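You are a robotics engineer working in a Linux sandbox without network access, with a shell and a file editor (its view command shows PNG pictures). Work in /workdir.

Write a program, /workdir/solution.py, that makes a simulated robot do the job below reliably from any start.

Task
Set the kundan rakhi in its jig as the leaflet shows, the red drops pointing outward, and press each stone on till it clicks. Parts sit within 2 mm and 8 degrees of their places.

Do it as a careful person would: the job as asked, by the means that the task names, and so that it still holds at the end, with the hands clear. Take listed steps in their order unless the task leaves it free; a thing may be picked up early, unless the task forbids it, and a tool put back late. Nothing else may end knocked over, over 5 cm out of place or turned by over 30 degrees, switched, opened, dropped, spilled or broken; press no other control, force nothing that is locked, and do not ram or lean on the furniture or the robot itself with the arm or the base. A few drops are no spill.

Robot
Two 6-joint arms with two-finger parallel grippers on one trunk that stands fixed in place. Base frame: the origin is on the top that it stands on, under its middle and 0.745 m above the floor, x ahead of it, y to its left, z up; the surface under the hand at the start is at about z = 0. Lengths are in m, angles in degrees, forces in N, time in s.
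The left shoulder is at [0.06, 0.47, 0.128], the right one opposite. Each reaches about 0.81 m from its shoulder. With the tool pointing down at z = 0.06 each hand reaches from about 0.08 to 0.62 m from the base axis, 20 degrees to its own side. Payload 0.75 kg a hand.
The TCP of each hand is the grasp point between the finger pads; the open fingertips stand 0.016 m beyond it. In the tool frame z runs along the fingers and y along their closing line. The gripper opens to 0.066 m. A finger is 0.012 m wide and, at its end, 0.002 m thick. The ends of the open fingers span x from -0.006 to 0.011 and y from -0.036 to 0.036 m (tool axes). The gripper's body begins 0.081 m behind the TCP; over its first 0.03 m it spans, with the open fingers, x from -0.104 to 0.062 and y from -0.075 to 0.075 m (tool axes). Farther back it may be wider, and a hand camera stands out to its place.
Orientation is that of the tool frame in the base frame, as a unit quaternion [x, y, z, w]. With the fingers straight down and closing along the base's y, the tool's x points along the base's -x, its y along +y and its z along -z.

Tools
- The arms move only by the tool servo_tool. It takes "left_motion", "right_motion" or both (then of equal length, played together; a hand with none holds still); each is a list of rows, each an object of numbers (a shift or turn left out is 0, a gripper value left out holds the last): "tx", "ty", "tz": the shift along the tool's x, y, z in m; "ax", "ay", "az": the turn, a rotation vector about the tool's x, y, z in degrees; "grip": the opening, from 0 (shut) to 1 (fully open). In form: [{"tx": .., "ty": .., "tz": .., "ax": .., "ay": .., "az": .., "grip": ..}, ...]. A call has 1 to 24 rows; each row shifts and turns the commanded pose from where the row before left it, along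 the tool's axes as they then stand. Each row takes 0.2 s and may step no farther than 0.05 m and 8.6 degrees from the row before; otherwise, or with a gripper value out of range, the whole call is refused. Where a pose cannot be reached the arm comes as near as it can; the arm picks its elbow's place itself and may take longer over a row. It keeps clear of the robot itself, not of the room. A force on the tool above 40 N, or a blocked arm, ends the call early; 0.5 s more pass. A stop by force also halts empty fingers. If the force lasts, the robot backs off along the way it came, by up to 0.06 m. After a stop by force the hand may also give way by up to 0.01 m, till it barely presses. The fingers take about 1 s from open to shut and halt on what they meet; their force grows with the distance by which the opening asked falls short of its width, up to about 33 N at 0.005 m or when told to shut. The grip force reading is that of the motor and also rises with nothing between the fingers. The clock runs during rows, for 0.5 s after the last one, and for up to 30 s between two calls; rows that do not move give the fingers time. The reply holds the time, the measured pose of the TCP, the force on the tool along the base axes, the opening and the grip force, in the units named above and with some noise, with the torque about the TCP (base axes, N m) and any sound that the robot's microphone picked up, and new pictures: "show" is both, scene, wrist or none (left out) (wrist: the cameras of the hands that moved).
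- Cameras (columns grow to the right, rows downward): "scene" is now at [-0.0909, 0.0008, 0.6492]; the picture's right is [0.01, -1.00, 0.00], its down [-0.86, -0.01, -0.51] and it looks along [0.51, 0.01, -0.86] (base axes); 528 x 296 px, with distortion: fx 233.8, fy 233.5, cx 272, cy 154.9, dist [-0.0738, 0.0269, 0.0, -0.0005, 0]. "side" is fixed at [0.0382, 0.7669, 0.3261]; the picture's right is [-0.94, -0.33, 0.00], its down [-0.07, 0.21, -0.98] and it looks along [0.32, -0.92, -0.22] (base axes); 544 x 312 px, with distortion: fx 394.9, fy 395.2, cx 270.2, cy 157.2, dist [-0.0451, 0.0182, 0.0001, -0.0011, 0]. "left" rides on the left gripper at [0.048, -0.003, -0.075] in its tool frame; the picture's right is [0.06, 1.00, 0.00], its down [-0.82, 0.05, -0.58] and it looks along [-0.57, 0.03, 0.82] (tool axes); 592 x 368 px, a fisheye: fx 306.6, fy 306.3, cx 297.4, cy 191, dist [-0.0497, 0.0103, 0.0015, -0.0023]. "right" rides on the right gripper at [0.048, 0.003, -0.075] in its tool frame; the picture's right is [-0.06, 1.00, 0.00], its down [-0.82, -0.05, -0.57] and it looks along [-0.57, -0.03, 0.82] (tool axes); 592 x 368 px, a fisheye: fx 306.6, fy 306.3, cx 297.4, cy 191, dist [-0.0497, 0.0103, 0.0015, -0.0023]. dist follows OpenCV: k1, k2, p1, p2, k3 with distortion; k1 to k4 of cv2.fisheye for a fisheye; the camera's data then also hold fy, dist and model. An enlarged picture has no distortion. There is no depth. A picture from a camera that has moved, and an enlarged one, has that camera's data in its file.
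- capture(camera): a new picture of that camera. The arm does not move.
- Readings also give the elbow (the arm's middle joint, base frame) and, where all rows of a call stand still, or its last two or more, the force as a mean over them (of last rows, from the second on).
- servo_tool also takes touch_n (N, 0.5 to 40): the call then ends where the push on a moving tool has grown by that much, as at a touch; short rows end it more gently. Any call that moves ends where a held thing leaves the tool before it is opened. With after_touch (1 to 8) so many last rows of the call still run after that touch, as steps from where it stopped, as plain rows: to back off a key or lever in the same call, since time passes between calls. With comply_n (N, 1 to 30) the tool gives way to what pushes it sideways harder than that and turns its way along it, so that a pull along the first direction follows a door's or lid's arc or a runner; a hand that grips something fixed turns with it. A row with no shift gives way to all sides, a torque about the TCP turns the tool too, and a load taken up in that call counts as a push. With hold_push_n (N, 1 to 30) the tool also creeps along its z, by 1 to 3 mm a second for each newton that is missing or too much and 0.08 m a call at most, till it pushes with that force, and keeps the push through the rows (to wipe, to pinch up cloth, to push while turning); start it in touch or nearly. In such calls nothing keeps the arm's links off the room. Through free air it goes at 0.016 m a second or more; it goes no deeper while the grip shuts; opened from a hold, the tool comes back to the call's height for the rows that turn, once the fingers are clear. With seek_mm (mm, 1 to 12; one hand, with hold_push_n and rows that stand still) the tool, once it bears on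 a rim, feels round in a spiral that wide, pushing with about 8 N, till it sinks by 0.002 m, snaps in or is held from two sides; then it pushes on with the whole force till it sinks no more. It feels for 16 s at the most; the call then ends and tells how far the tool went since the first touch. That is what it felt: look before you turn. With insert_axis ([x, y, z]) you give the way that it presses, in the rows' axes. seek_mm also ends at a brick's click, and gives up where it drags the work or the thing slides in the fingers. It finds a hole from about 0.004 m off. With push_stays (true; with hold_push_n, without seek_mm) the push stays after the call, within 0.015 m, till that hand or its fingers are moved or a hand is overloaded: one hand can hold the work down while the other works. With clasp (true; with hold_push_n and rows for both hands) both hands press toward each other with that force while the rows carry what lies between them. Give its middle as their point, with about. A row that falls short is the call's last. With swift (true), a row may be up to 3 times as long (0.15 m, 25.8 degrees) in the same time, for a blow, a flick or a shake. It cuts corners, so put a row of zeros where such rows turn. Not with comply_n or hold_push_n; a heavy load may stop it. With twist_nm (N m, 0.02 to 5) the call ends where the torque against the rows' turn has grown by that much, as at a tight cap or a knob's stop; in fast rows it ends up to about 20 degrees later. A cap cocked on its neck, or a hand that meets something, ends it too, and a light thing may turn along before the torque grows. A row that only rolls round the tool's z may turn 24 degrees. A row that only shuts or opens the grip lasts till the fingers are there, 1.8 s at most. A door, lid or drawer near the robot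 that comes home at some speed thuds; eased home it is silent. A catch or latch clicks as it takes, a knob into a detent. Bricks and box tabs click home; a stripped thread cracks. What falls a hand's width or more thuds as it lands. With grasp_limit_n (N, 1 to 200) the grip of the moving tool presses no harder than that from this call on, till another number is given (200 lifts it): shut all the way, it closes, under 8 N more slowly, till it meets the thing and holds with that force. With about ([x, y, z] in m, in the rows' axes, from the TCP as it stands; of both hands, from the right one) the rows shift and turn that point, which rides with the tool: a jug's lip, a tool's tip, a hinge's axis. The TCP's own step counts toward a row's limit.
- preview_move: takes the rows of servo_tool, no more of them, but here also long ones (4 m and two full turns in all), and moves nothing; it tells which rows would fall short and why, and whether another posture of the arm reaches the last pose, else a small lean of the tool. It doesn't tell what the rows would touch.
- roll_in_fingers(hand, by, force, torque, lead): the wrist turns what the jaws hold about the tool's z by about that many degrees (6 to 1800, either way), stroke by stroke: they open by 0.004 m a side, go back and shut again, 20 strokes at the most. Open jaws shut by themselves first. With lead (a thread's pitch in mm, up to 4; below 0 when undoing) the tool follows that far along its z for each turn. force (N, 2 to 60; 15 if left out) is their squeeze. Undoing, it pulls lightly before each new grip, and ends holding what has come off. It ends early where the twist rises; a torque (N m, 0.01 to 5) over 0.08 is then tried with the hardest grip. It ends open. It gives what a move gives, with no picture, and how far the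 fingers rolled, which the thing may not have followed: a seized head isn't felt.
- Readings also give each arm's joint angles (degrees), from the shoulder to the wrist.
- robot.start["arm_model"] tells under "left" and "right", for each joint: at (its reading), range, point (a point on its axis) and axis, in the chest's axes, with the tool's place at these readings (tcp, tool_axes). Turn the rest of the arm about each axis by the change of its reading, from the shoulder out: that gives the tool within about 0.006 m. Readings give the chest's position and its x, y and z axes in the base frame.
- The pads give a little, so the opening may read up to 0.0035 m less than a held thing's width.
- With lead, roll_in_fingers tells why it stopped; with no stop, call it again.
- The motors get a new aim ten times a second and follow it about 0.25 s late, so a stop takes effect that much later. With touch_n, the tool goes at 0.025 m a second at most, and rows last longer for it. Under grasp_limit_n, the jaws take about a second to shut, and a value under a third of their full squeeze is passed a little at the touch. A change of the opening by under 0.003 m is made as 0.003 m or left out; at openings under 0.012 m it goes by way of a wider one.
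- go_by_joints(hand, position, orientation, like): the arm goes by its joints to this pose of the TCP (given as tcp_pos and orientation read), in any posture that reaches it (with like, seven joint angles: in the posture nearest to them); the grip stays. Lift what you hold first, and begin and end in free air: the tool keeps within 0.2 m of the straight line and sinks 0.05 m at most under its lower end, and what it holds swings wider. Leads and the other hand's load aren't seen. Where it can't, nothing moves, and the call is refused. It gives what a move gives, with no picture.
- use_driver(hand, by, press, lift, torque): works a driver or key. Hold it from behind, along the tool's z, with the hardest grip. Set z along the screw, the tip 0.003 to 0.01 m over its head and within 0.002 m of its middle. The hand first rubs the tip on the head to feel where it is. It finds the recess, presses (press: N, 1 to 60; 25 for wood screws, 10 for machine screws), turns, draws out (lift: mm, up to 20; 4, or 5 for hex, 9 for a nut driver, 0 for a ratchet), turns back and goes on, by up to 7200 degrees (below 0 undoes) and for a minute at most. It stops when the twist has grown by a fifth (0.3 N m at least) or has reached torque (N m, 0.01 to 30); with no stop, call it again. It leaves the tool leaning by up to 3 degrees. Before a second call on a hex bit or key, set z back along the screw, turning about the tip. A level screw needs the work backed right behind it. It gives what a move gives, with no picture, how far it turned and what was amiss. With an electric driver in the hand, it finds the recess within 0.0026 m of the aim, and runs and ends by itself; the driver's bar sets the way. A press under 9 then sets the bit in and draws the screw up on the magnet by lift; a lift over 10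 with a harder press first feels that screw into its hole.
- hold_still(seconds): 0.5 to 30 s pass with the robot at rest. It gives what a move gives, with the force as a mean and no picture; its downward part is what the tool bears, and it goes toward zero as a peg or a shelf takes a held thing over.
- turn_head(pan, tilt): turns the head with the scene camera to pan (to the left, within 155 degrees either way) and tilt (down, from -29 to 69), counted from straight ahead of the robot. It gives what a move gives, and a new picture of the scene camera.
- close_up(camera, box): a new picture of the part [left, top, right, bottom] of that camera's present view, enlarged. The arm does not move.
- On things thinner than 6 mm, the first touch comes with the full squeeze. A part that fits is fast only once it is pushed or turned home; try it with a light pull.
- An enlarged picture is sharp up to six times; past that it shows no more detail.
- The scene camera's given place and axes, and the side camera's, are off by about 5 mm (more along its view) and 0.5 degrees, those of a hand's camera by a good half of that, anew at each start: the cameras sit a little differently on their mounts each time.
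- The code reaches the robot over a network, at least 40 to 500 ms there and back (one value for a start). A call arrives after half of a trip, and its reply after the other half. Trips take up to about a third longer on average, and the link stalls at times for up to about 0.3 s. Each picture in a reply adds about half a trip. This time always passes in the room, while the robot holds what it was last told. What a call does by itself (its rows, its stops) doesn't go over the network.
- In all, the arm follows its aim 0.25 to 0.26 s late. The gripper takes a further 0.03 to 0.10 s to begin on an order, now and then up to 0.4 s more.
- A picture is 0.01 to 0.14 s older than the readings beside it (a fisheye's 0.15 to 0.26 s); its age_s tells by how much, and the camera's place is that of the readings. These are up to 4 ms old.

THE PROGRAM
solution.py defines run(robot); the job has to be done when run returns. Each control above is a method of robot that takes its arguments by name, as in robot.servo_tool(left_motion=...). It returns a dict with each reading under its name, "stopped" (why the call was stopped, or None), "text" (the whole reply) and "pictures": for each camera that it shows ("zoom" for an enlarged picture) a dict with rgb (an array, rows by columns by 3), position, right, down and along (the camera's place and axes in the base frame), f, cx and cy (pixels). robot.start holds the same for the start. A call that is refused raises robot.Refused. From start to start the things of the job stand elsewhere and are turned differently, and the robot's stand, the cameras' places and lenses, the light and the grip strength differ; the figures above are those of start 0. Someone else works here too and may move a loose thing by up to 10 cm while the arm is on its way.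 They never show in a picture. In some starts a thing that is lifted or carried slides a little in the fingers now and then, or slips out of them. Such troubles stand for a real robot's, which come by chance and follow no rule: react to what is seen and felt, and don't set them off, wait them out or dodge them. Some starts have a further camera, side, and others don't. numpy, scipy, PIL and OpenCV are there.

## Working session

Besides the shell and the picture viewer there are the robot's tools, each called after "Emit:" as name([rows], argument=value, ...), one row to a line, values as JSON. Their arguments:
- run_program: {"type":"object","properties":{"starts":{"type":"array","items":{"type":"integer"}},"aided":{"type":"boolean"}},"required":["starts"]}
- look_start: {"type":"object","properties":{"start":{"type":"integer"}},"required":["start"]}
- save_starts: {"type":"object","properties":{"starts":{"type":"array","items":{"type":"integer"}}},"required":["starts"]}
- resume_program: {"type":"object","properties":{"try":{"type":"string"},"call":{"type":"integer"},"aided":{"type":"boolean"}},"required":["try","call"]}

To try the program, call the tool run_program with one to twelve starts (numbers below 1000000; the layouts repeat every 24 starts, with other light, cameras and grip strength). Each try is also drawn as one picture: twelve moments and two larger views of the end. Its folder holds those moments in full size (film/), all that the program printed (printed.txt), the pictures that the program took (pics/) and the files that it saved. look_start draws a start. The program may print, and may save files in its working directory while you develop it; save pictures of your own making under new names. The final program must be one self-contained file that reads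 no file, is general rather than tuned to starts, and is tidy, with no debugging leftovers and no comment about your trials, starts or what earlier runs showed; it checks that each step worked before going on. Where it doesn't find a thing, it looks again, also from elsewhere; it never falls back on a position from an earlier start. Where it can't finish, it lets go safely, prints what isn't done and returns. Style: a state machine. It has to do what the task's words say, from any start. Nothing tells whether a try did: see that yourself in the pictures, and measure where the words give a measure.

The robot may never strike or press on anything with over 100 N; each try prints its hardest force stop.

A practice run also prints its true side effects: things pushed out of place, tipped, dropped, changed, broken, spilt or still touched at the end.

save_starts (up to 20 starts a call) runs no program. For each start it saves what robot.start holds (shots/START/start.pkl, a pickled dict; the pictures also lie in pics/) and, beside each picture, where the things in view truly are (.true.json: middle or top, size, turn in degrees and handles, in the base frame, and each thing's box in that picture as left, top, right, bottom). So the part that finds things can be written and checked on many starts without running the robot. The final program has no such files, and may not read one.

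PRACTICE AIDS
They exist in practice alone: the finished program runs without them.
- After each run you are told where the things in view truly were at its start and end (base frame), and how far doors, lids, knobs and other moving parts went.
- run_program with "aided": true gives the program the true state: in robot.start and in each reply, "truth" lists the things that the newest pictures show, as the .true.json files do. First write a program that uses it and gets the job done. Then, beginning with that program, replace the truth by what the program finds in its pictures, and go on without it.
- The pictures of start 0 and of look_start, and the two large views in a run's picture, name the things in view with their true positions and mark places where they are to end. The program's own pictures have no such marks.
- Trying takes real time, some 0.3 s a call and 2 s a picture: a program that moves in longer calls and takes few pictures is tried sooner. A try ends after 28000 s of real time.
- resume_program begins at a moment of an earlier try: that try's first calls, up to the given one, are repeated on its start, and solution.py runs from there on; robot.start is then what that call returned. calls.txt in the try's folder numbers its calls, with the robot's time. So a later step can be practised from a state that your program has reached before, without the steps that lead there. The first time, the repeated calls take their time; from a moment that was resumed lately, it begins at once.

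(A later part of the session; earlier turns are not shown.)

Emit:
run_program(starts=[838,851,864,877,890,903,916,929,942,955,968,981])

```text
start 838: the program ran to its end; ended at 694 s after 541 calls; force stops 0; side effects: none; picture: runs/050_start838/film.png
truly, at the start (base frame, m): crystal border middle [0.335, -0.005, 0.023], turned -90.0 degrees; ball chain border middle [0.253, 0.07, 0.023], turned -90.0 degrees; ruby border middle [0.335, 0.07, 0.023], turned -90.0 degrees; centre tile middle [0.265, -0.003, 0.022], turned -90.0 degrees; drop stone middle [0.358, -0.245, 0.024], turned 0.0 degrees; drop stone middle [0.358, -0.325, 0.024], turned 0.0 degrees; drop stone middle [0.314, -0.285, 0.024], turned 0.0 degrees; drop stone middle [0.27, -0.365, 0.024], turned 0.0 degrees; round stone middle [0.355, -0.285, 0.024], turned -90.0 degrees; round stone middle [0.311, -0.365, 0.024], turned -90.0 degrees; round stone middle [0.267, -0.245, 0.024], turned -90.0 degrees; round stone middle [0.267, -0.325, 0.024], turned -90.0 degrees; round stone middle [0.311, -0.325, 0.024], turned -90.0 degrees; orange t-shirt middle [0.271, 0.304, 0.032], its own corners (two of the hem, then the upper outer ends) [[0.192, 0.3, 0.001], [0.264, 0.308, 0.001], [0.32, 0.206, 0.001], [0.216, 0.381, 0.001]], the middle of its top edge [0.355, 0.282, 0.005], 20% lying open; rakhi tie middle [0.208, -0.237, 0.014]; rakhi backing middle [0.248, -0.135, 0.034], turned -90.0 degrees
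truly, at the end (base frame, m): crystal border middle [0.249, -0.135, 0.03], turned -135.0 degrees; ball chain border middle [0.249, -0.136, 0.033], turned -135.0 degrees; ruby border middle [0.249, -0.136, 0.036], turned -135.0 degrees; centre tile middle [0.249, -0.136, 0.038], turned -135.0 degrees; drop stone middle [0.227, -0.157, 0.031], turned -135.0 degrees; drop stone middle [0.27, -0.114, 0.031], turned 45.0 degrees; drop stone middle [0.227, -0.113, 0.031], turned 135.0 degrees; drop stone middle [0.27, -0.157, 0.031], turned -45.0 degrees; round stone middle [0.211, -0.135, 0.031], turned -90.0 degrees; round stone middle [0.248, -0.173, 0.031], turned 0.0 degrees; round stone middle [0.286, -0.136, 0.031], turned -135.0 degrees; round stone middle [0.249, -0.098, 0.031], turned -45.0 degrees; round stone middle [0.249, -0.135, 0.044], turned -90.0 degrees; orange t-shirt middle [0.271, 0.304, 0.032], its own corners (two of the hem, then the upper outer ends) [[0.192, 0.3, 0.001], [0.264, 0.308, 0.001], [0.32, 0.206, 0.001], [0.216, 0.381, 0.001]], the middle of its top edge [0.355, 0.282, 0.005], 20% lying open; rakhi tie middle [0.207, -0.238, 0.014]; rakhi backing middle [0.249, -0.135, 0.034], turned -90.0 degrees

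start 851: the program ran to its end; ended at 755 s after 547 calls; force stops 0; side effects: none; picture: runs/050_start851/film.png
truly, at the start (base frame, m): crystal border middle [0.435, 0.095, 0.023], turned -90.0 degrees; ball chain border middle [0.353, 0.17, 0.023], turned -90.0 degrees; ruby border middle [0.435, 0.17, 0.023], turned -90.0 degrees; centre tile middle [0.365, 0.097, 0.022], turned -90.0 degrees; drop stone middle [0.458, -0.145, 0.024], turned 0.0 degrees; drop stone middle [0.458, -0.225, 0.024], turned 0.0 degrees; drop stone middle [0.414, -0.185, 0.024], turned 0.0 degrees; drop stone middle [0.37, -0.265, 0.024], turned 0.0 degrees; round stone middle [0.455, -0.185, 0.024], turned -90.0 degrees; round stone middle [0.411, -0.265, 0.024], turned -90.0 degrees; round stone middle [0.367, -0.145, 0.024], turned -90.0 degrees; round stone middle [0.367, -0.225, 0.024], turned -90.0 degrees; round stone middle [0.411, -0.225, 0.024], turned -90.0 degrees; rakhi tie middle [0.305, 0.069, 0.014]; rakhi backing middle [0.348, -0.035, 0.034], turned -90.0 degrees; rakhi board middle [0.373, -0.035, 0.014], turned -90.0 degrees
truly, at the end (base frame, m): crystal border middle [0.347, -0.035, 0.03], turned -137.0 degrees; ball chain border middle [0.348, -0.035, 0.033], turned -46.0 degrees; ruby border middle [0.348, -0.035, 0.036], turned -136.0 degrees; centre tile middle [0.347, -0.035, 0.038], turned -47.0 degrees; drop stone middle [0.325, -0.056, 0.031], turned -137.0 degrees; drop stone middle [0.369, -0.057, 0.031], turned -46.0 degrees; drop stone middle [0.327, -0.012, 0.031], turned 134.0 degrees; drop stone middle [0.37, -0.014, 0.031], turned 44.0 degrees; round stone middle [0.311, -0.034, 0.031], turned -92.0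 degrees; round stone middle [0.347, -0.072, 0.031], turned -46.0 degrees; round stone middle [0.385, -0.036, 0.031], turned -137.0 degrees; round stone middle [0.349, 0.002, 0.031], turned -45.0 degrees; round stone middle [0.348, -0.035, 0.044], turned -91.0 degrees; orange t-shirt middle [0.371, 0.404, 0.032], its own corners (two of the hem, then the upper outer ends) [[0.292, 0.4, 0.001], [0.364, 0.408, 0.001], [0.42, 0.306, 0.001], [0.316, 0.481, 0.001]], the middle of its top edge [0.455, 0.382, 0.005], 20% lying open; rakhi tie middle [0.307, -0.137, 0.014]

start 864: the program ran to its end; ended at 709 s after 594 calls; force stops 0; side effects: none; picture: runs/050_start864/film.png
truly, at the start (base frame, m): crystal border middle [0.385, 0.195, 0.023], turned -90.0 degrees; ball chain border middle [0.303, 0.27, 0.023], turned -90.0 degrees; ruby border middle [0.385, 0.27, 0.023], turned -90.0 degrees; centre tile middle [0.315, 0.197, 0.022], turned -90.0 degrees; drop stone middle [0.408, -0.045, 0.024], turned 0.0 degrees; drop stone middle [0.408, -0.125, 0.024], turned 0.0 degrees; drop stone middle [0.364, -0.085, 0.024], turned 0.0 degrees; drop stone middle [0.32, -0.165, 0.024], turned 0.0 degrees; round stone middle [0.405, -0.085, 0.024], turned -90.0 degrees; round stone middle [0.361, -0.165, 0.024], turned -90.0 degrees; round stone middle [0.317, -0.045, 0.024], turned -90.0 degrees; round stone middle [0.317, -0.125, 0.024], turned -90.0 degrees; round stone middle [0.361, -0.125, 0.024], turned -90.0 degrees; rakhi tie middle [0.258, -0.037, 0.014]; rakhi backing middle [0.298, 0.065, 0.034], turned -90.0 degrees; rakhi tie middle [0.255, 0.169, 0.014]
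truly, at the end (base frame, m): crystal border middle [0.298, 0.065, 0.03], turned -140.0 degrees; ball chain border middle [0.298, 0.065, 0.033], turned -141.0 degrees; ruby border middle [0.298, 0.065, 0.036], turned -140.0 degrees; centre tile middle [0.298, 0.065, 0.038], turned -142.0 degrees; drop stone middle [0.274, 0.046, 0.031], turned -140.0 degrees; drop stone middle [0.321, 0.085, 0.031], turned 41.0 degrees; drop stone middle [0.278, 0.089, 0.031], turned 131.0 degrees; drop stone middle [0.317, 0.042, 0.031], turned -50.0 degrees; round stone middle [0.261, 0.069, 0.031], turned -5.0 degrees; round stone middle [0.301, 0.103, 0.031], turned -48.0 degrees; round stone middle [0.335, 0.062, 0.031], turned -50.0 degrees; round stone middle [0.294, 0.028, 0.031], turned -51.0 degrees; round stone middle [0.298, 0.066, 0.044], turned -95.0 degrees; orange t-shirt middle [0.321, 0.505, 0.032], its own corners (two of the hem, then the upper outer ends) [[0.242, 0.5, 0.001], [0.314, 0.508, 0.001], [0.37, 0.406, 0.001], [0.266, 0.581, 0.001]], the middle of its top edge [0.405, 0.482, 0.005], 20% lying open; rakhi tie middle [0.257, 0.168, 0.014]
Step 8: the red drop stone does not get down to its stud

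start 877: the program ran to its end; ended at 588 s after 496 calls; force stops 0; side effects: none; picture: runs/050_start877/film.png
truly, at the start (base frame, m): crystal border middle [0.435, -0.005, 0.023], turned -90.0 degrees; ball chain border middle [0.353, 0.07, 0.023], turned -90.0 degrees; ruby border middle [0.435, 0.07, 0.023], turned -90.0 degrees; centre tile middle [0.365, -0.003, 0.022], turned -90.0 degrees; drop stone middle [0.458, -0.325, 0.024], turned 0.0 degrees; drop stone middle [0.37, -0.365, 0.024], turned 0.0 degrees; round stone middle [0.455, -0.285, 0.024], turned -90.0 degrees; round stone middle [0.411, -0.365, 0.024], turned -90.0 degrees; round stone middle [0.367, -0.245, 0.024], turned -90.0 degrees; round stone middle [0.367, -0.325, 0.024], turned -90.0 degrees; round stone middle [0.411, -0.325, 0.024], turned -90.0 degrees; orange t-shirt middle [0.371, 0.304, 0.032], its own corners (two of the hem, then the upper outer ends) [[0.292, 0.3, 0.001], [0.364, 0.308, 0.001], [0.42, 0.206, 0.001], [0.316, 0.381, 0.001]], the middle of its top edge [0.455, 0.282, 0.005], 20% lying open; rakhi tie middle [0.308, -0.238, 0.014]; rakhi backing middle [0.348, -0.135, 0.034], turned -90.0 degrees; rakhi board middle [0.373, -0.135, 0.014], turned -90.0 degrees
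truly, at the end (base frame, m): crystal border middle [0.348, -0.136, 0.03], turned -134.0 degrees; ball chain border middle [0.348, -0.136, 0.033], turned -134.0 degrees; ruby border middle [0.348, -0.135, 0.036], turned 46.0 degrees; centre tile middle [0.348, -0.135, 0.038], turned -133.0 degrees; drop stone middle [0.327, -0.158, 0.031], turned -134.0 degrees; drop stone middle [0.326, -0.114, 0.031], turned 137.0 degrees; drop stone middle [0.37, -0.157, 0.031], turned -44.0 degrees; drop stone middle [0.37, -0.113, 0.031], turned 46.0 degrees; round stone middle [0.311, -0.136, 0.031], turned -89.0 degrees; round stone middle [0.348, -0.098, 0.031], turned 0.0 degrees; round stone middle [0.385, -0.135, 0.031], turned -134.0 degrees; round stone middle [0.349, -0.173, 0.031], turned -44.0 degrees; round stone middle [0.348, -0.135, 0.044], turned -89.0 degrees; orange t-shirt middle [0.371, 0.304, 0.032], its own corners (two of the hem, then the upper outer ends) [[0.292, 0.3, 0.001], [0.364, 0.308, 0.001], [0.42, 0.206, 0.001], [0.316, 0.381, 0.001]], the middle of its top edge [0.455, 0.282, 0.005], 20% lying open; rakhi tie middle [0.308, -0.238, 0.014]; rakhi backing middle [0.348, -0.135, 0.034], turned -89.0 degrees

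start 890: the program ran to its end; ended at 753 s after 618 calls; force stops 0; side effects: none; picture: runs/050_start890/film.png
truly, at the start (base frame, m): crystal border middle [0.385, 0.195, 0.023], turned -90.0 degrees; ball chain border middle [0.303, 0.27, 0.023], turned -90.0 degrees; ruby border middle [0.385, 0.27, 0.023], turned -90.0 degrees; centre tile middle [0.315, 0.197, 0.022], turned -90.0 degrees; drop stone middle [0.408, -0.045, 0.024], turned 0.0 degrees; drop stone middle [0.408, -0.125, 0.024], turned 0.0 degrees; drop stone middle [0.364, -0.085, 0.024], turned 0.0 degrees; drop stone middle [0.32, -0.165, 0.024], turned 0.0 degrees; round stone middle [0.405, -0.085, 0.024], turned -90.0 degrees; round stone middle [0.361, -0.165, 0.024], turned -90.0 degrees; round stone middle [0.317, -0.045, 0.024], turned -90.0 degrees; round stone middle [0.317, -0.125, 0.024], turned -90.0 degrees; round stone middle [0.361, -0.125, 0.024], turned -90.0 degrees; rakhi backing middle [0.298, 0.065, 0.034], turned -90.0 degrees; rakhi tie middle [0.255, 0.169, 0.014]; rakhi board middle [0.323, 0.065, 0.014], turned -90.0 degrees
truly, at the end (base frame, m): crystal border middle [0.297, 0.065, 0.03], turned -137.0 degrees; ball chain border middle [0.297, 0.065, 0.033], turned -137.0 degrees; ruby border middle [0.297, 0.065, 0.036], turned -137.0 degrees; centre tile middle [0.297, 0.065, 0.038], turned -136.0 degrees; drop stone middle [0.275, 0.044, 0.031], turned -137.0 degrees; drop stone middle [0.32, 0.086, 0.031], turned 45.0 degrees; drop stone middle [0.276, 0.087, 0.031], turned 133.0 degrees; drop stone middle [0.318, 0.043, 0.031], turned -46.0 degrees; round stone middle [0.26, 0.066, 0.031], turned 0.0 degrees; round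 stone middle [0.298, 0.102, 0.031], turned -46.0 degrees; round stone middle [0.334, 0.064, 0.031], turned -46.0 degrees; round stone middle [0.296, 0.028, 0.031], turned -49.0 degrees; round stone middle [0.297, 0.065, 0.044], turned -91.0 degrees; orange t-shirt middle [0.321, 0.505, 0.032], its own corners (two of the hem, then the upper outer ends) [[0.242, 0.5, 0.001], [0.314, 0.508, 0.001], [0.37, 0.406, 0.001], [0.266, 0.581, 0.001]], the middle of its top edge [0.405, 0.482, 0.005], 20% lying open; rakhi tie middle [0.255, 0.168, 0.014]
Step 6: stopped in row 11 (right hand): the held thing left the tool; the commanded pose is now the measured one

start 903: the program ran to its end; ended at 666 s after 530 calls; force stops 0; side effects: none; picture: runs/050_start903/film.png
truly, at the start (base frame, m): crystal border middle [0.385, 0.045, 0.023], turned -90.0 degrees; ball chain border middle [0.303, 0.12, 0.023], turned -90.0 degrees; ruby border middle [0.385, 0.12, 0.023], turned -90.0 degrees; centre tile middle [0.315, 0.047, 0.022], turned -90.0 degrees; drop stone middle [0.408, -0.195, 0.024], turned 0.0 degrees; drop stone middle [0.408, -0.275, 0.024], turned 0.0 degrees; drop stone middle [0.364, -0.235, 0.024], turned 0.0 degrees; drop stone middle [0.32, -0.315, 0.024], turned 0.0 degrees; round stone middle [0.405, -0.235, 0.024], turned -90.0 degrees; round stone middle [0.361, -0.315, 0.024], turned -90.0 degrees; round stone middle [0.317, -0.195, 0.024], turned -90.0 degrees; round stone middle [0.317, -0.275, 0.024], turned -90.0 degrees; round stone middle [0.361, -0.275, 0.024], turned -90.0 degrees; rakhi tie middle [0.255, 0.019, 0.014]; rakhi backing middle [0.298, -0.085, 0.034], turned -90.0 degrees; rakhi board middle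 [0.323, -0.085, 0.014], turned -90.0 degrees
truly, at the end (base frame, m): crystal border middle [0.298, -0.085, 0.03], turned -47.0 degrees; ball chain border middle [0.298, -0.085, 0.033], turned -47.0 degrees; ruby border middle [0.298, -0.085, 0.036], turned -47.0 degrees; centre tile middle [0.298, -0.086, 0.038], turned -47.0 degrees; drop stone middle [0.275, -0.107, 0.031], turned -137.0 degrees; drop stone middle [0.32, -0.065, 0.031], turned 44.0 degrees; drop stone middle [0.277, -0.063, 0.031], turned 134.0 degrees; drop stone middle [0.319, -0.108, 0.031], turned -46.0 degrees; round stone middle [0.261, -0.085, 0.031], turned -92.0 degrees; round stone middle [0.297, -0.123, 0.031], turned -47.0 degrees; round stone middle [0.299, -0.049, 0.031], turned -46.0 degrees; round stone middle [0.335, -0.087, 0.031], turned -135.0 degrees; round stone middle [0.298, -0.086, 0.044], turned -92.0 degrees; orange t-shirt middle [0.321, 0.355, 0.032], its own corners (two of the hem, then the upper outer ends) [[0.242, 0.35, 0.001], [0.314, 0.358, 0.001], [0.37, 0.256, 0.001], [0.266, 0.431, 0.001]], the middle of its top edge [0.405, 0.332, 0.005], 20% lying open; rakhi tie middle [0.257, -0.188, 0.014]; rakhi backing middle [0.298, -0.086, 0.034], turned -92.0 degrees

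start 916: the program ran to its end; ended at 572 s after 490 calls; force stops 0; side effects: none; picture: runs/050_start916/film.png
truly, at the start (base frame, m): crystal border middle [0.335, -0.005, 0.023], turned -90.0 degrees; ball chain border middle [0.253, 0.07, 0.023], turned -90.0 degrees; ruby border middle [0.335, 0.07, 0.023], turned -90.0 degrees; centre tile middle [0.265, -0.003, 0.022], turned -90.0 degrees; drop stone middle [0.358, -0.245, 0.024], turned 0.0 degrees; drop stone middle [0.358, -0.325, 0.024], turned 0.0 degrees; drop stone middle [0.314, -0.285, 0.024], turned 0.0 degrees; drop stone middle [0.27, -0.365, 0.024], turned 0.0 degrees; round stone middle [0.355, -0.285, 0.024], turned -90.0 degrees; round stone middle [0.311, -0.365, 0.024], turned -90.0 degrees; round stone middle [0.267, -0.245, 0.024], turned -90.0 degrees; round stone middle [0.267, -0.325, 0.024], turned -90.0 degrees; round stone middle [0.311, -0.325, 0.024], turned -90.0 degrees; orange t-shirt middle [0.271, 0.304, 0.032], its own corners (two of the hem, then the upper outer ends) [[0.192, 0.3, 0.001], [0.264, 0.308, 0.001], [0.32, 0.206, 0.001], [0.216, 0.381, 0.001]], the middle of its top edge [0.355, 0.282, 0.005], 20% lying open; rakhi tie middle [0.208, -0.238, 0.014]; rakhi backing middle [0.248, -0.135, 0.034], turned -90.0 degrees
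truly, at the end (base frame, m): crystal border middle [0.248, -0.135, 0.03], turned -133.0 degrees; ball chain border middle [0.248, -0.135, 0.033], turned -133.0 degrees; ruby border middle [0.248, -0.135, 0.036], turned -133.0 degrees; centre tile middle [0.248, -0.135, 0.038], turned -133.0 degrees; drop stone middle [0.227, -0.158, 0.031], turned -133.0 degrees; drop stone middle [0.269, -0.113, 0.031], turned 47.0 degrees; drop stone middle [0.226, -0.114, 0.031], turned 135.0 degrees; drop stone middle [0.271, -0.157, 0.031], turned -44.0 degrees; round stone middle [0.211, -0.136, 0.031], turned -88.0 degrees; round stone middle [0.249, -0.173, 0.031], turned 2.0 degrees; round stone middle [0.285, -0.134, 0.031], turned -134.0 degrees; round stone middle [0.247, -0.098, 0.031], turned -43.0 degrees; round stone middle [0.248, -0.135, 0.044], turned -88.0 degrees; orange t-shirt middle [0.271, 0.304, 0.032], its own corners (two of the hem, then the upper outer ends) [[0.192, 0.3, 0.001], [0.264, 0.308, 0.001], [0.32, 0.206, 0.001], [0.216, 0.381, 0.001]], the middle of its top edge [0.355, 0.282, 0.005], 20% lying open; rakhi tie middle [0.208, -0.237, 0.014]; rakhi backing middle [0.248, -0.135, 0.034], turned -88.0 degrees

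start 929: the program ran to its end; ended at 659 s after 521 calls; force stops 0; side effects: none; picture: runs/050_start929/film.png
truly, at the start (base frame, m): crystal border middle [0.335, -0.005, 0.023], turned -90.0 degrees; ball chain border middle [0.253, 0.07, 0.023], turned -90.0 degrees; ruby border middle [0.335, 0.07, 0.023], turned -90.0 degrees; centre tile middle [0.265, -0.003, 0.022], turned -90.0 degrees; drop stone middle [0.358, -0.245, 0.024], turned 0.0 degrees; drop stone middle [0.358, -0.325, 0.024], turned 0.0 degrees; drop stone middle [0.314, -0.285, 0.024], turned 0.0 degrees; drop stone middle [0.27, -0.365, 0.024], turned 0.0 degrees; round stone middle [0.355, -0.285, 0.024], turned -90.0 degrees; round stone middle [0.311, -0.365, 0.024], turned -90.0 degrees; round stone middle [0.267, -0.245, 0.024], turned -90.0 degrees; round stone middle [0.267, -0.325, 0.024], turned -90.0 degrees; round stone middle [0.311, -0.325, 0.024], turned -90.0 degrees; orange t-shirt middle [0.271, 0.304, 0.032], its own corners (two of the hem, then the upper outer ends) [[0.192, 0.3, 0.001], [0.264, 0.308, 0.001], [0.32, 0.206, 0.001], [0.216, 0.381, 0.001]], the middle of its top edge [0.355, 0.282, 0.005], 20% lying open; rakhi tie middle [0.208, -0.238, 0.014]; rakhi backing middle [0.248, -0.135, 0.034], turned -90.0 degrees
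truly, at the end (base frame, m): crystal border middle [0.248, -0.136, 0.03], turned -137.0 degrees; ball chain border middle [0.248, -0.136, 0.033], turned -137.0 degrees; ruby border middle [0.248, -0.136, 0.036], turned -137.0 degrees; centre tile middle [0.248, -0.136, 0.038], turned -137.0 degrees; drop stone middle [0.226, -0.157, 0.031], turned -136.0 degrees; drop stone middle [0.227, -0.113, 0.031], turned 133.0 degrees; drop stone middle [0.269, -0.158, 0.031], turned -45.0 degrees; drop stone middle [0.27, -0.115, 0.031], turned 44.0 degrees; round stone middle [0.211, -0.135, 0.031], turned -92.0 degrees; round stone middle [0.247, -0.173, 0.031], turned -47.0 degrees; round stone middle [0.285, -0.137, 0.031], turned -137.0 degrees; round stone middle [0.249, -0.099, 0.031], turned -46.0 degrees; round stone middle [0.248, -0.136, 0.044], turned -91.0 degrees; orange t-shirt middle [0.271, 0.304, 0.032], its own corners (two of the hem, then the upper outer ends) [[0.192, 0.3, 0.001], [0.264, 0.308, 0.001], [0.32, 0.206, 0.001], [0.216, 0.381, 0.001]], the middle of its top edge [0.355, 0.282, 0.005], 20% lying open; rakhi tie middle [0.207, -0.238, 0.014]; rakhi leaflet middle [0.528, -0.198, 0.133], turned -93.0 degrees
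Step 3: the ruby border does not sit in its place

start 942: the program ran to its end; ended at 735 s after 476 calls; force stops 0; side effects: none; picture: runs/050_start942/film.png
truly, at the start (base frame, m): crystal border middle [0.385, 0.095, 0.023], turned -90.0 degrees; ball chain border middle [0.303, 0.17, 0.023], turned -90.0 degrees; ruby border middle [0.385, 0.17, 0.023], turned -90.0 degrees; centre tile middle [0.315, 0.097, 0.022], turned -90.0 degrees; drop stone middle [0.408, -0.145, 0.024], turned 0.0 degrees; drop stone middle [0.408, -0.225, 0.024], turned 0.0 degrees; drop stone middle [0.364, -0.185, 0.024], turned 0.0 degrees; drop stone middle [0.32, -0.265, 0.024], turned 0.0 degrees; round stone middle [0.405, -0.185, 0.024], turned -90.0 degrees; round stone middle [0.361, -0.265, 0.024], turned -90.0 degrees; round stone middle [0.317, -0.145, 0.024], turned -90.0 degrees; round stone middle [0.317, -0.225, 0.024], turned -90.0 degrees; round stone middle [0.361, -0.225, 0.024], turned -90.0 degrees; rakhi tie middle [0.255, 0.069, 0.014]; rakhi backing middle [0.298, -0.035, 0.034], turned -90.0 degrees; rakhi board middle [0.323, -0.035, 0.014], turned -90.0 degrees
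truly, at the end (base frame, m): crystal border middle [0.299, -0.035, 0.03], turned -49.0 degrees; ball chain border middle [0.298, -0.035, 0.033], turned -50.0 degrees; ruby border middle [0.298, -0.035, 0.036], turned -140.0 degrees; centre tile middle [0.298, -0.035, 0.038], turned -50.0 degrees; drop stone middle [0.275, -0.055, 0.031], turned -140.0 degrees; drop stone middle [0.278, -0.012, 0.031], turned 131.0 degrees; drop stone middle [0.318, -0.059, 0.031], turned -48.0 degrees; drop stone middle [0.322, -0.015, 0.031], turned 42.0 degrees; round stone middle [0.261, -0.032, 0.031], turned -95.0 degrees; round stone middle [0.301, 0.002, 0.031], turned -50.0 degrees; round stone middle [0.295, -0.072, 0.031], turned -51.0 degrees; round stone middle [0.335, -0.038, 0.031], turned -137.0 degrees; round stone middle [0.298, -0.035, 0.044], turned -94.0 degrees; orange t-shirt middle [0.321, 0.404, 0.032], its own corners (two of the hem, then the upper outer ends) [[0.242, 0.4, 0.001], [0.314, 0.408, 0.001], [0.37, 0.306, 0.001], [0.266, 0.481, 0.001]], the middle of its top edge [0.405, 0.382, 0.005], 20% lying open; rakhi tie middle [0.256, -0.138, 0.014]

start 955: the program ran to its end; ended at 719 s after 515 calls; force stops 0; side effects: none; picture: runs/050_start955/film.png
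truly, at the start (base frame, m): crystal border middle [0.385, 0.045, 0.023], turned -90.0 degrees; ball chain border middle [0.303, 0.12, 0.023], turned -90.0 degrees; ruby border middle [0.385, 0.12, 0.023], turned -90.0 degrees; centre tile middle [0.315, 0.047, 0.022], turned -90.0 degrees; drop stone middle [0.408, -0.195, 0.024], turned 0.0 degrees; drop stone middle [0.408, -0.275, 0.024], turned 0.0 degrees; drop stone middle [0.364, -0.235, 0.024], turned 0.0 degrees; drop stone middle [0.32, -0.315, 0.024], turned 0.0 degrees; round stone middle [0.405, -0.235, 0.024], turned -90.0 degrees; round stone middle [0.361, -0.315, 0.024], turned -90.0 degrees; round stone middle [0.317, -0.195, 0.024], turned -90.0 degrees; round stone middle [0.317, -0.275, 0.024], turned -90.0 degrees; round stone middle [0.361, -0.275, 0.024], turned -90.0 degrees; rakhi tie middle [0.255, 0.019, 0.014]; rakhi backing middle [0.298, -0.085, 0.034], turned -90.0 degrees; rakhi board middle [0.323, -0.085, 0.014], turned -90.0 degrees
truly, at the end (base frame, m): crystal border middle [0.297, -0.085, 0.03], turned -47.0 degrees; ball chain border middle [0.297, -0.085, 0.033], turned -47.0 degrees; ruby border middle [0.297, -0.085, 0.036], turned -47.0 degrees; centre tile middle [0.297, -0.085, 0.038], turned -47.0 degrees; drop stone middle [0.275, -0.106, 0.031], turned -137.0 degrees; drop stone middle [0.276, -0.062, 0.031], turned 133.0 degrees; drop stone middle [0.318, -0.108, 0.031], turned -45.0 degrees; drop stone middle [0.32, -0.064, 0.031], turned 45.0 degrees; round stone middle [0.26, -0.084, 0.031], turned -93.0 degrees; round stone middle [0.296, -0.122, 0.031], turned -48.0 degrees; round stone middle [0.334, -0.086, 0.031], turned -136.0 degrees; round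 stone middle [0.299, -0.048, 0.031], turned -47.0 degrees; round stone middle [0.297, -0.085, 0.044], turned -92.0 degrees; orange t-shirt middle [0.321, 0.355, 0.032], its own corners (two of the hem, then the upper outer ends) [[0.242, 0.35, 0.001], [0.314, 0.358, 0.001], [0.37, 0.256, 0.001], [0.266, 0.431, 0.001]], the middle of its top edge [0.405, 0.332, 0.005], 20% lying open; rakhi tie middle [0.257, -0.188, 0.014]

start 968: the program ran to its end; ended at 714 s after 616 calls; force stops 0; side effects: none; picture: runs/050_start968/film.png
truly, at the start (base frame, m): crystal border middle [0.435, -0.005, 0.023], turned -90.0 degrees; ball chain border middle [0.353, 0.07, 0.023], turned -90.0 degrees; ruby border middle [0.435, 0.07, 0.023], turned -90.0 degrees; centre tile middle [0.365, -0.003, 0.022], turned -90.0 degrees; drop stone middle [0.458, -0.245, 0.024], turned 0.0 degrees; drop stone middle [0.458, -0.325, 0.024], turned 0.0 degrees; drop stone middle [0.414, -0.285, 0.024], turned 0.0 degrees; drop stone middle [0.37, -0.365, 0.024], turned 0.0 degrees; round stone middle [0.455, -0.285, 0.024], turned -90.0 degrees; round stone middle [0.411, -0.365, 0.024], turned -90.0 degrees; round stone middle [0.367, -0.245, 0.024], turned -90.0 degrees; round stone middle [0.367, -0.325, 0.024], turned -90.0 degrees; round stone middle [0.411, -0.325, 0.024], turned -90.0 degrees; rakhi tie middle [0.308, -0.237, 0.014]; orange t-shirt middle [0.371, 0.305, 0.032], its own corners (two of the hem, then the upper outer ends) [[0.292, 0.3, 0.001], [0.364, 0.308, 0.001], [0.42, 0.206, 0.001], [0.316, 0.381, 0.001]], the middle of its top edge [0.455, 0.282, 0.005], 20% lying open; rakhi backing middle [0.348, -0.135, 0.034], turned -90.0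 degrees
truly, at the end (base frame, m): crystal border middle [0.348, -0.135, 0.03], turned -136.0 degrees; ball chain border middle [0.348, -0.136, 0.033], turned -136.0 degrees; ruby border middle [0.348, -0.136, 0.036], turned 45.0 degrees; centre tile middle [0.348, -0.136, 0.038], turned -132.0 degrees; drop stone middle [0.326, -0.114, 0.031], turned 135.0 degrees; drop stone middle [0.326, -0.158, 0.031], turned -135.0 degrees; drop stone middle [0.37, -0.158, 0.031], turned -45.0 degrees; drop stone middle [0.37, -0.114, 0.031], turned 45.0 degrees; round stone middle [0.311, -0.136, 0.031], turned -135.0 degrees; round stone middle [0.348, -0.173, 0.031], turned 45.0 degrees; round stone middle [0.385, -0.136, 0.031], turned -134.0 degrees; round stone middle [0.348, -0.099, 0.031], turned -46.0 degrees; round stone middle [0.348, -0.136, 0.044], turned -90.0 degrees; orange t-shirt middle [0.371, 0.305, 0.032], its own corners (two of the hem, then the upper outer ends) [[0.292, 0.3, 0.001], [0.364, 0.308, 0.001], [0.42, 0.206, 0.001], [0.316, 0.381, 0.001]], the middle of its top edge [0.455, 0.282, 0.005], 20% lying open; rakhi tie middle [0.307, -0.237, 0.014]; rakhi backing middle [0.348, -0.136, 0.034], turned -90.0 degrees

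start 981: the program ran to its end; ended at 689 s after 527 calls; force stops 0; side effects: none; picture: runs/050_start981/film.png
truly, at the start (base frame, m): crystal border middle [0.385, 0.145, 0.023], turned -90.0 degrees; ball chain border middle [0.303, 0.22, 0.023], turned -90.0 degrees; ruby border middle [0.385, 0.22, 0.023], turned -90.0 degrees; centre tile middle [0.315, 0.147, 0.022], turned -90.0 degrees; drop stone middle [0.408, -0.095, 0.024], turned 0.0 degrees; drop stone middle [0.408, -0.175, 0.024], turned 0.0 degrees; drop stone middle [0.364, -0.135, 0.024], turned 0.0 degrees; drop stone middle [0.32, -0.215, 0.024], turned 0.0 degrees; round stone middle [0.405, -0.135, 0.024], turned -90.0 degrees; round stone middle [0.361, -0.215, 0.024], turned -90.0 degrees; round stone middle [0.317, -0.095, 0.024], turned -90.0 degrees; round stone middle [0.317, -0.175, 0.024], turned -90.0 degrees; round stone middle [0.361, -0.175, 0.024], turned -90.0 degrees; rakhi tie middle [0.255, 0.119, 0.014]; rakhi backing middle [0.298, 0.015, 0.034], turned -90.0 degrees; rakhi board middle [0.323, 0.015, 0.014], turned -90.0 degrees
truly, at the end (base frame, m): crystal border middle [0.298, 0.016, 0.03], turned -45.0 degrees; ball chain border middle [0.298, 0.016, 0.033], turned -45.0 degrees; ruby border middle [0.298, 0.016, 0.036], turned -135.0 degrees; centre tile middle [0.298, 0.016, 0.038], turned -46.0 degrees; drop stone middle [0.276, 0.038, 0.031], turned 135.0 degrees; drop stone middle [0.32, 0.038, 0.031], turned 45.0 degrees; drop stone middle [0.276, -0.006, 0.031], turned -136.0 degrees; drop stone middle [0.32, -0.006, 0.031], turned -46.0 degrees; round stone middle [0.261, 0.016, 0.031], turned -90.0 degrees; round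 stone middle [0.298, -0.021, 0.031], turned -46.0 degrees; round stone middle [0.298, 0.053, 0.031], turned -44.0 degrees; round stone middle [0.335, 0.016, 0.031], turned -135.0 degrees; round stone middle [0.298, 0.016, 0.044], turned -135.0 degrees; orange t-shirt middle [0.321, 0.454, 0.032], its own corners (two of the hem, then the upper outer ends) [[0.242, 0.45, 0.001], [0.314, 0.458, 0.001], [0.37, 0.356, 0.001], [0.266, 0.531, 0.001]], the middle of its top edge [0.405, 0.432, 0.005], 20% lying open; rakhi tie middle [0.255, 0.119, 0.014]
```

View /workdir/runs/050_start890/film.png

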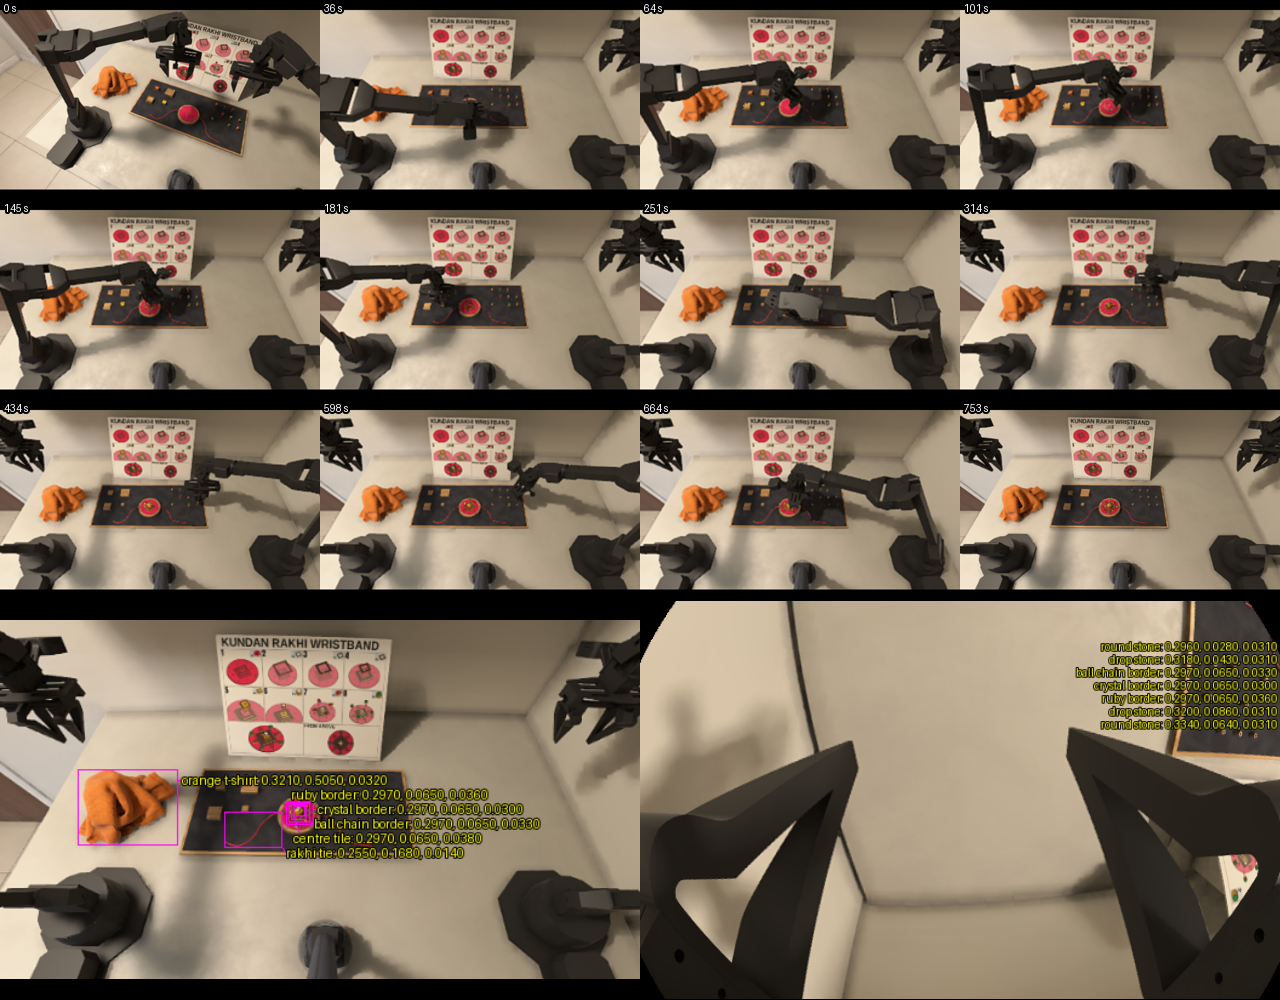

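```bash
cd /workdir; grep -H . runs/050_start*/printed.txt | cut -c1-170; cmp solution.py old/final_050.py && echo same; tail -8 solution.py; python3 - <<'E'
import glob,cv2,numpy as np
ims=[]
for d in sorted(glob.glob('/workdir/runs/050_start*')):
    p=sorted(glob.glob(d+'/pics/*.png'))[-1]
    im=cv2.resize(cv2.imread(p),(310,310),interpolation=cv2.INTER_AREA); cv2.putText(im,d.split('start')[1],(4,18),0,0.6,(255,255,255),2); ims.append(im)
cv2.imwrite('/tmp/ends.png',np.vstack([np.hstack(ims[k:k+4]) for k in (0,4,8)]))
E
```

```text
runs/050_start864/printed.txt:Step 8: the red drop stone does not get down to its stud
runs/050_start890/printed.txt:Step 6: stopped in row 11 (right hand): the held thing left the tool; the commanded pose is now the measured one
runs/050_start929/printed.txt:Step 3: the ruby border does not sit in its place
same

def jig_among(patches):
    jig = min(patches, key=lambda patch: patch.doubt(JIG_WIDTH, "red"), default=None)
    return jig if jig and jig.doubt(JIG_WIDTH, "red") < 5 else None


def run(robot):
    Job(robot).run()
```

View /tmp/ends.png

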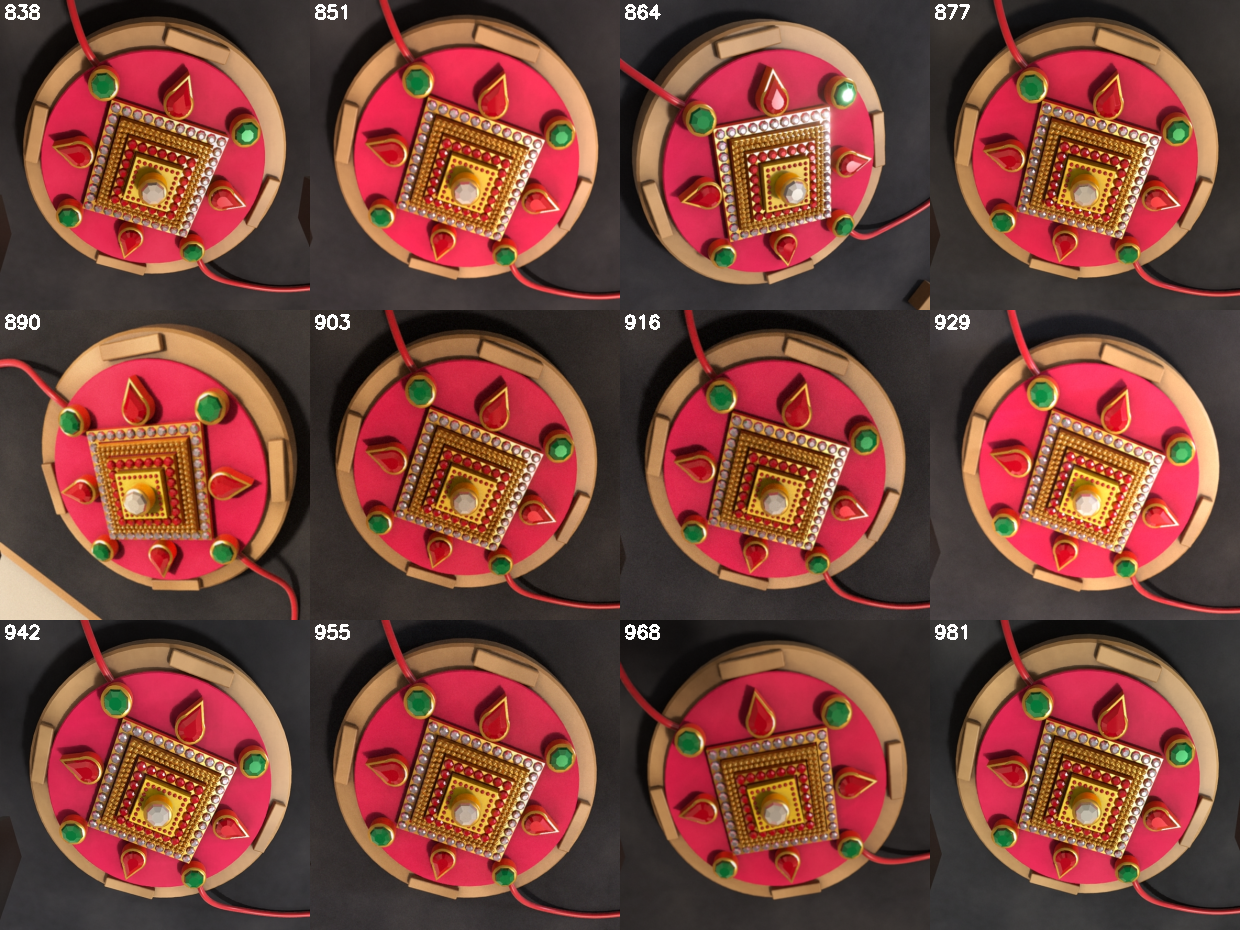

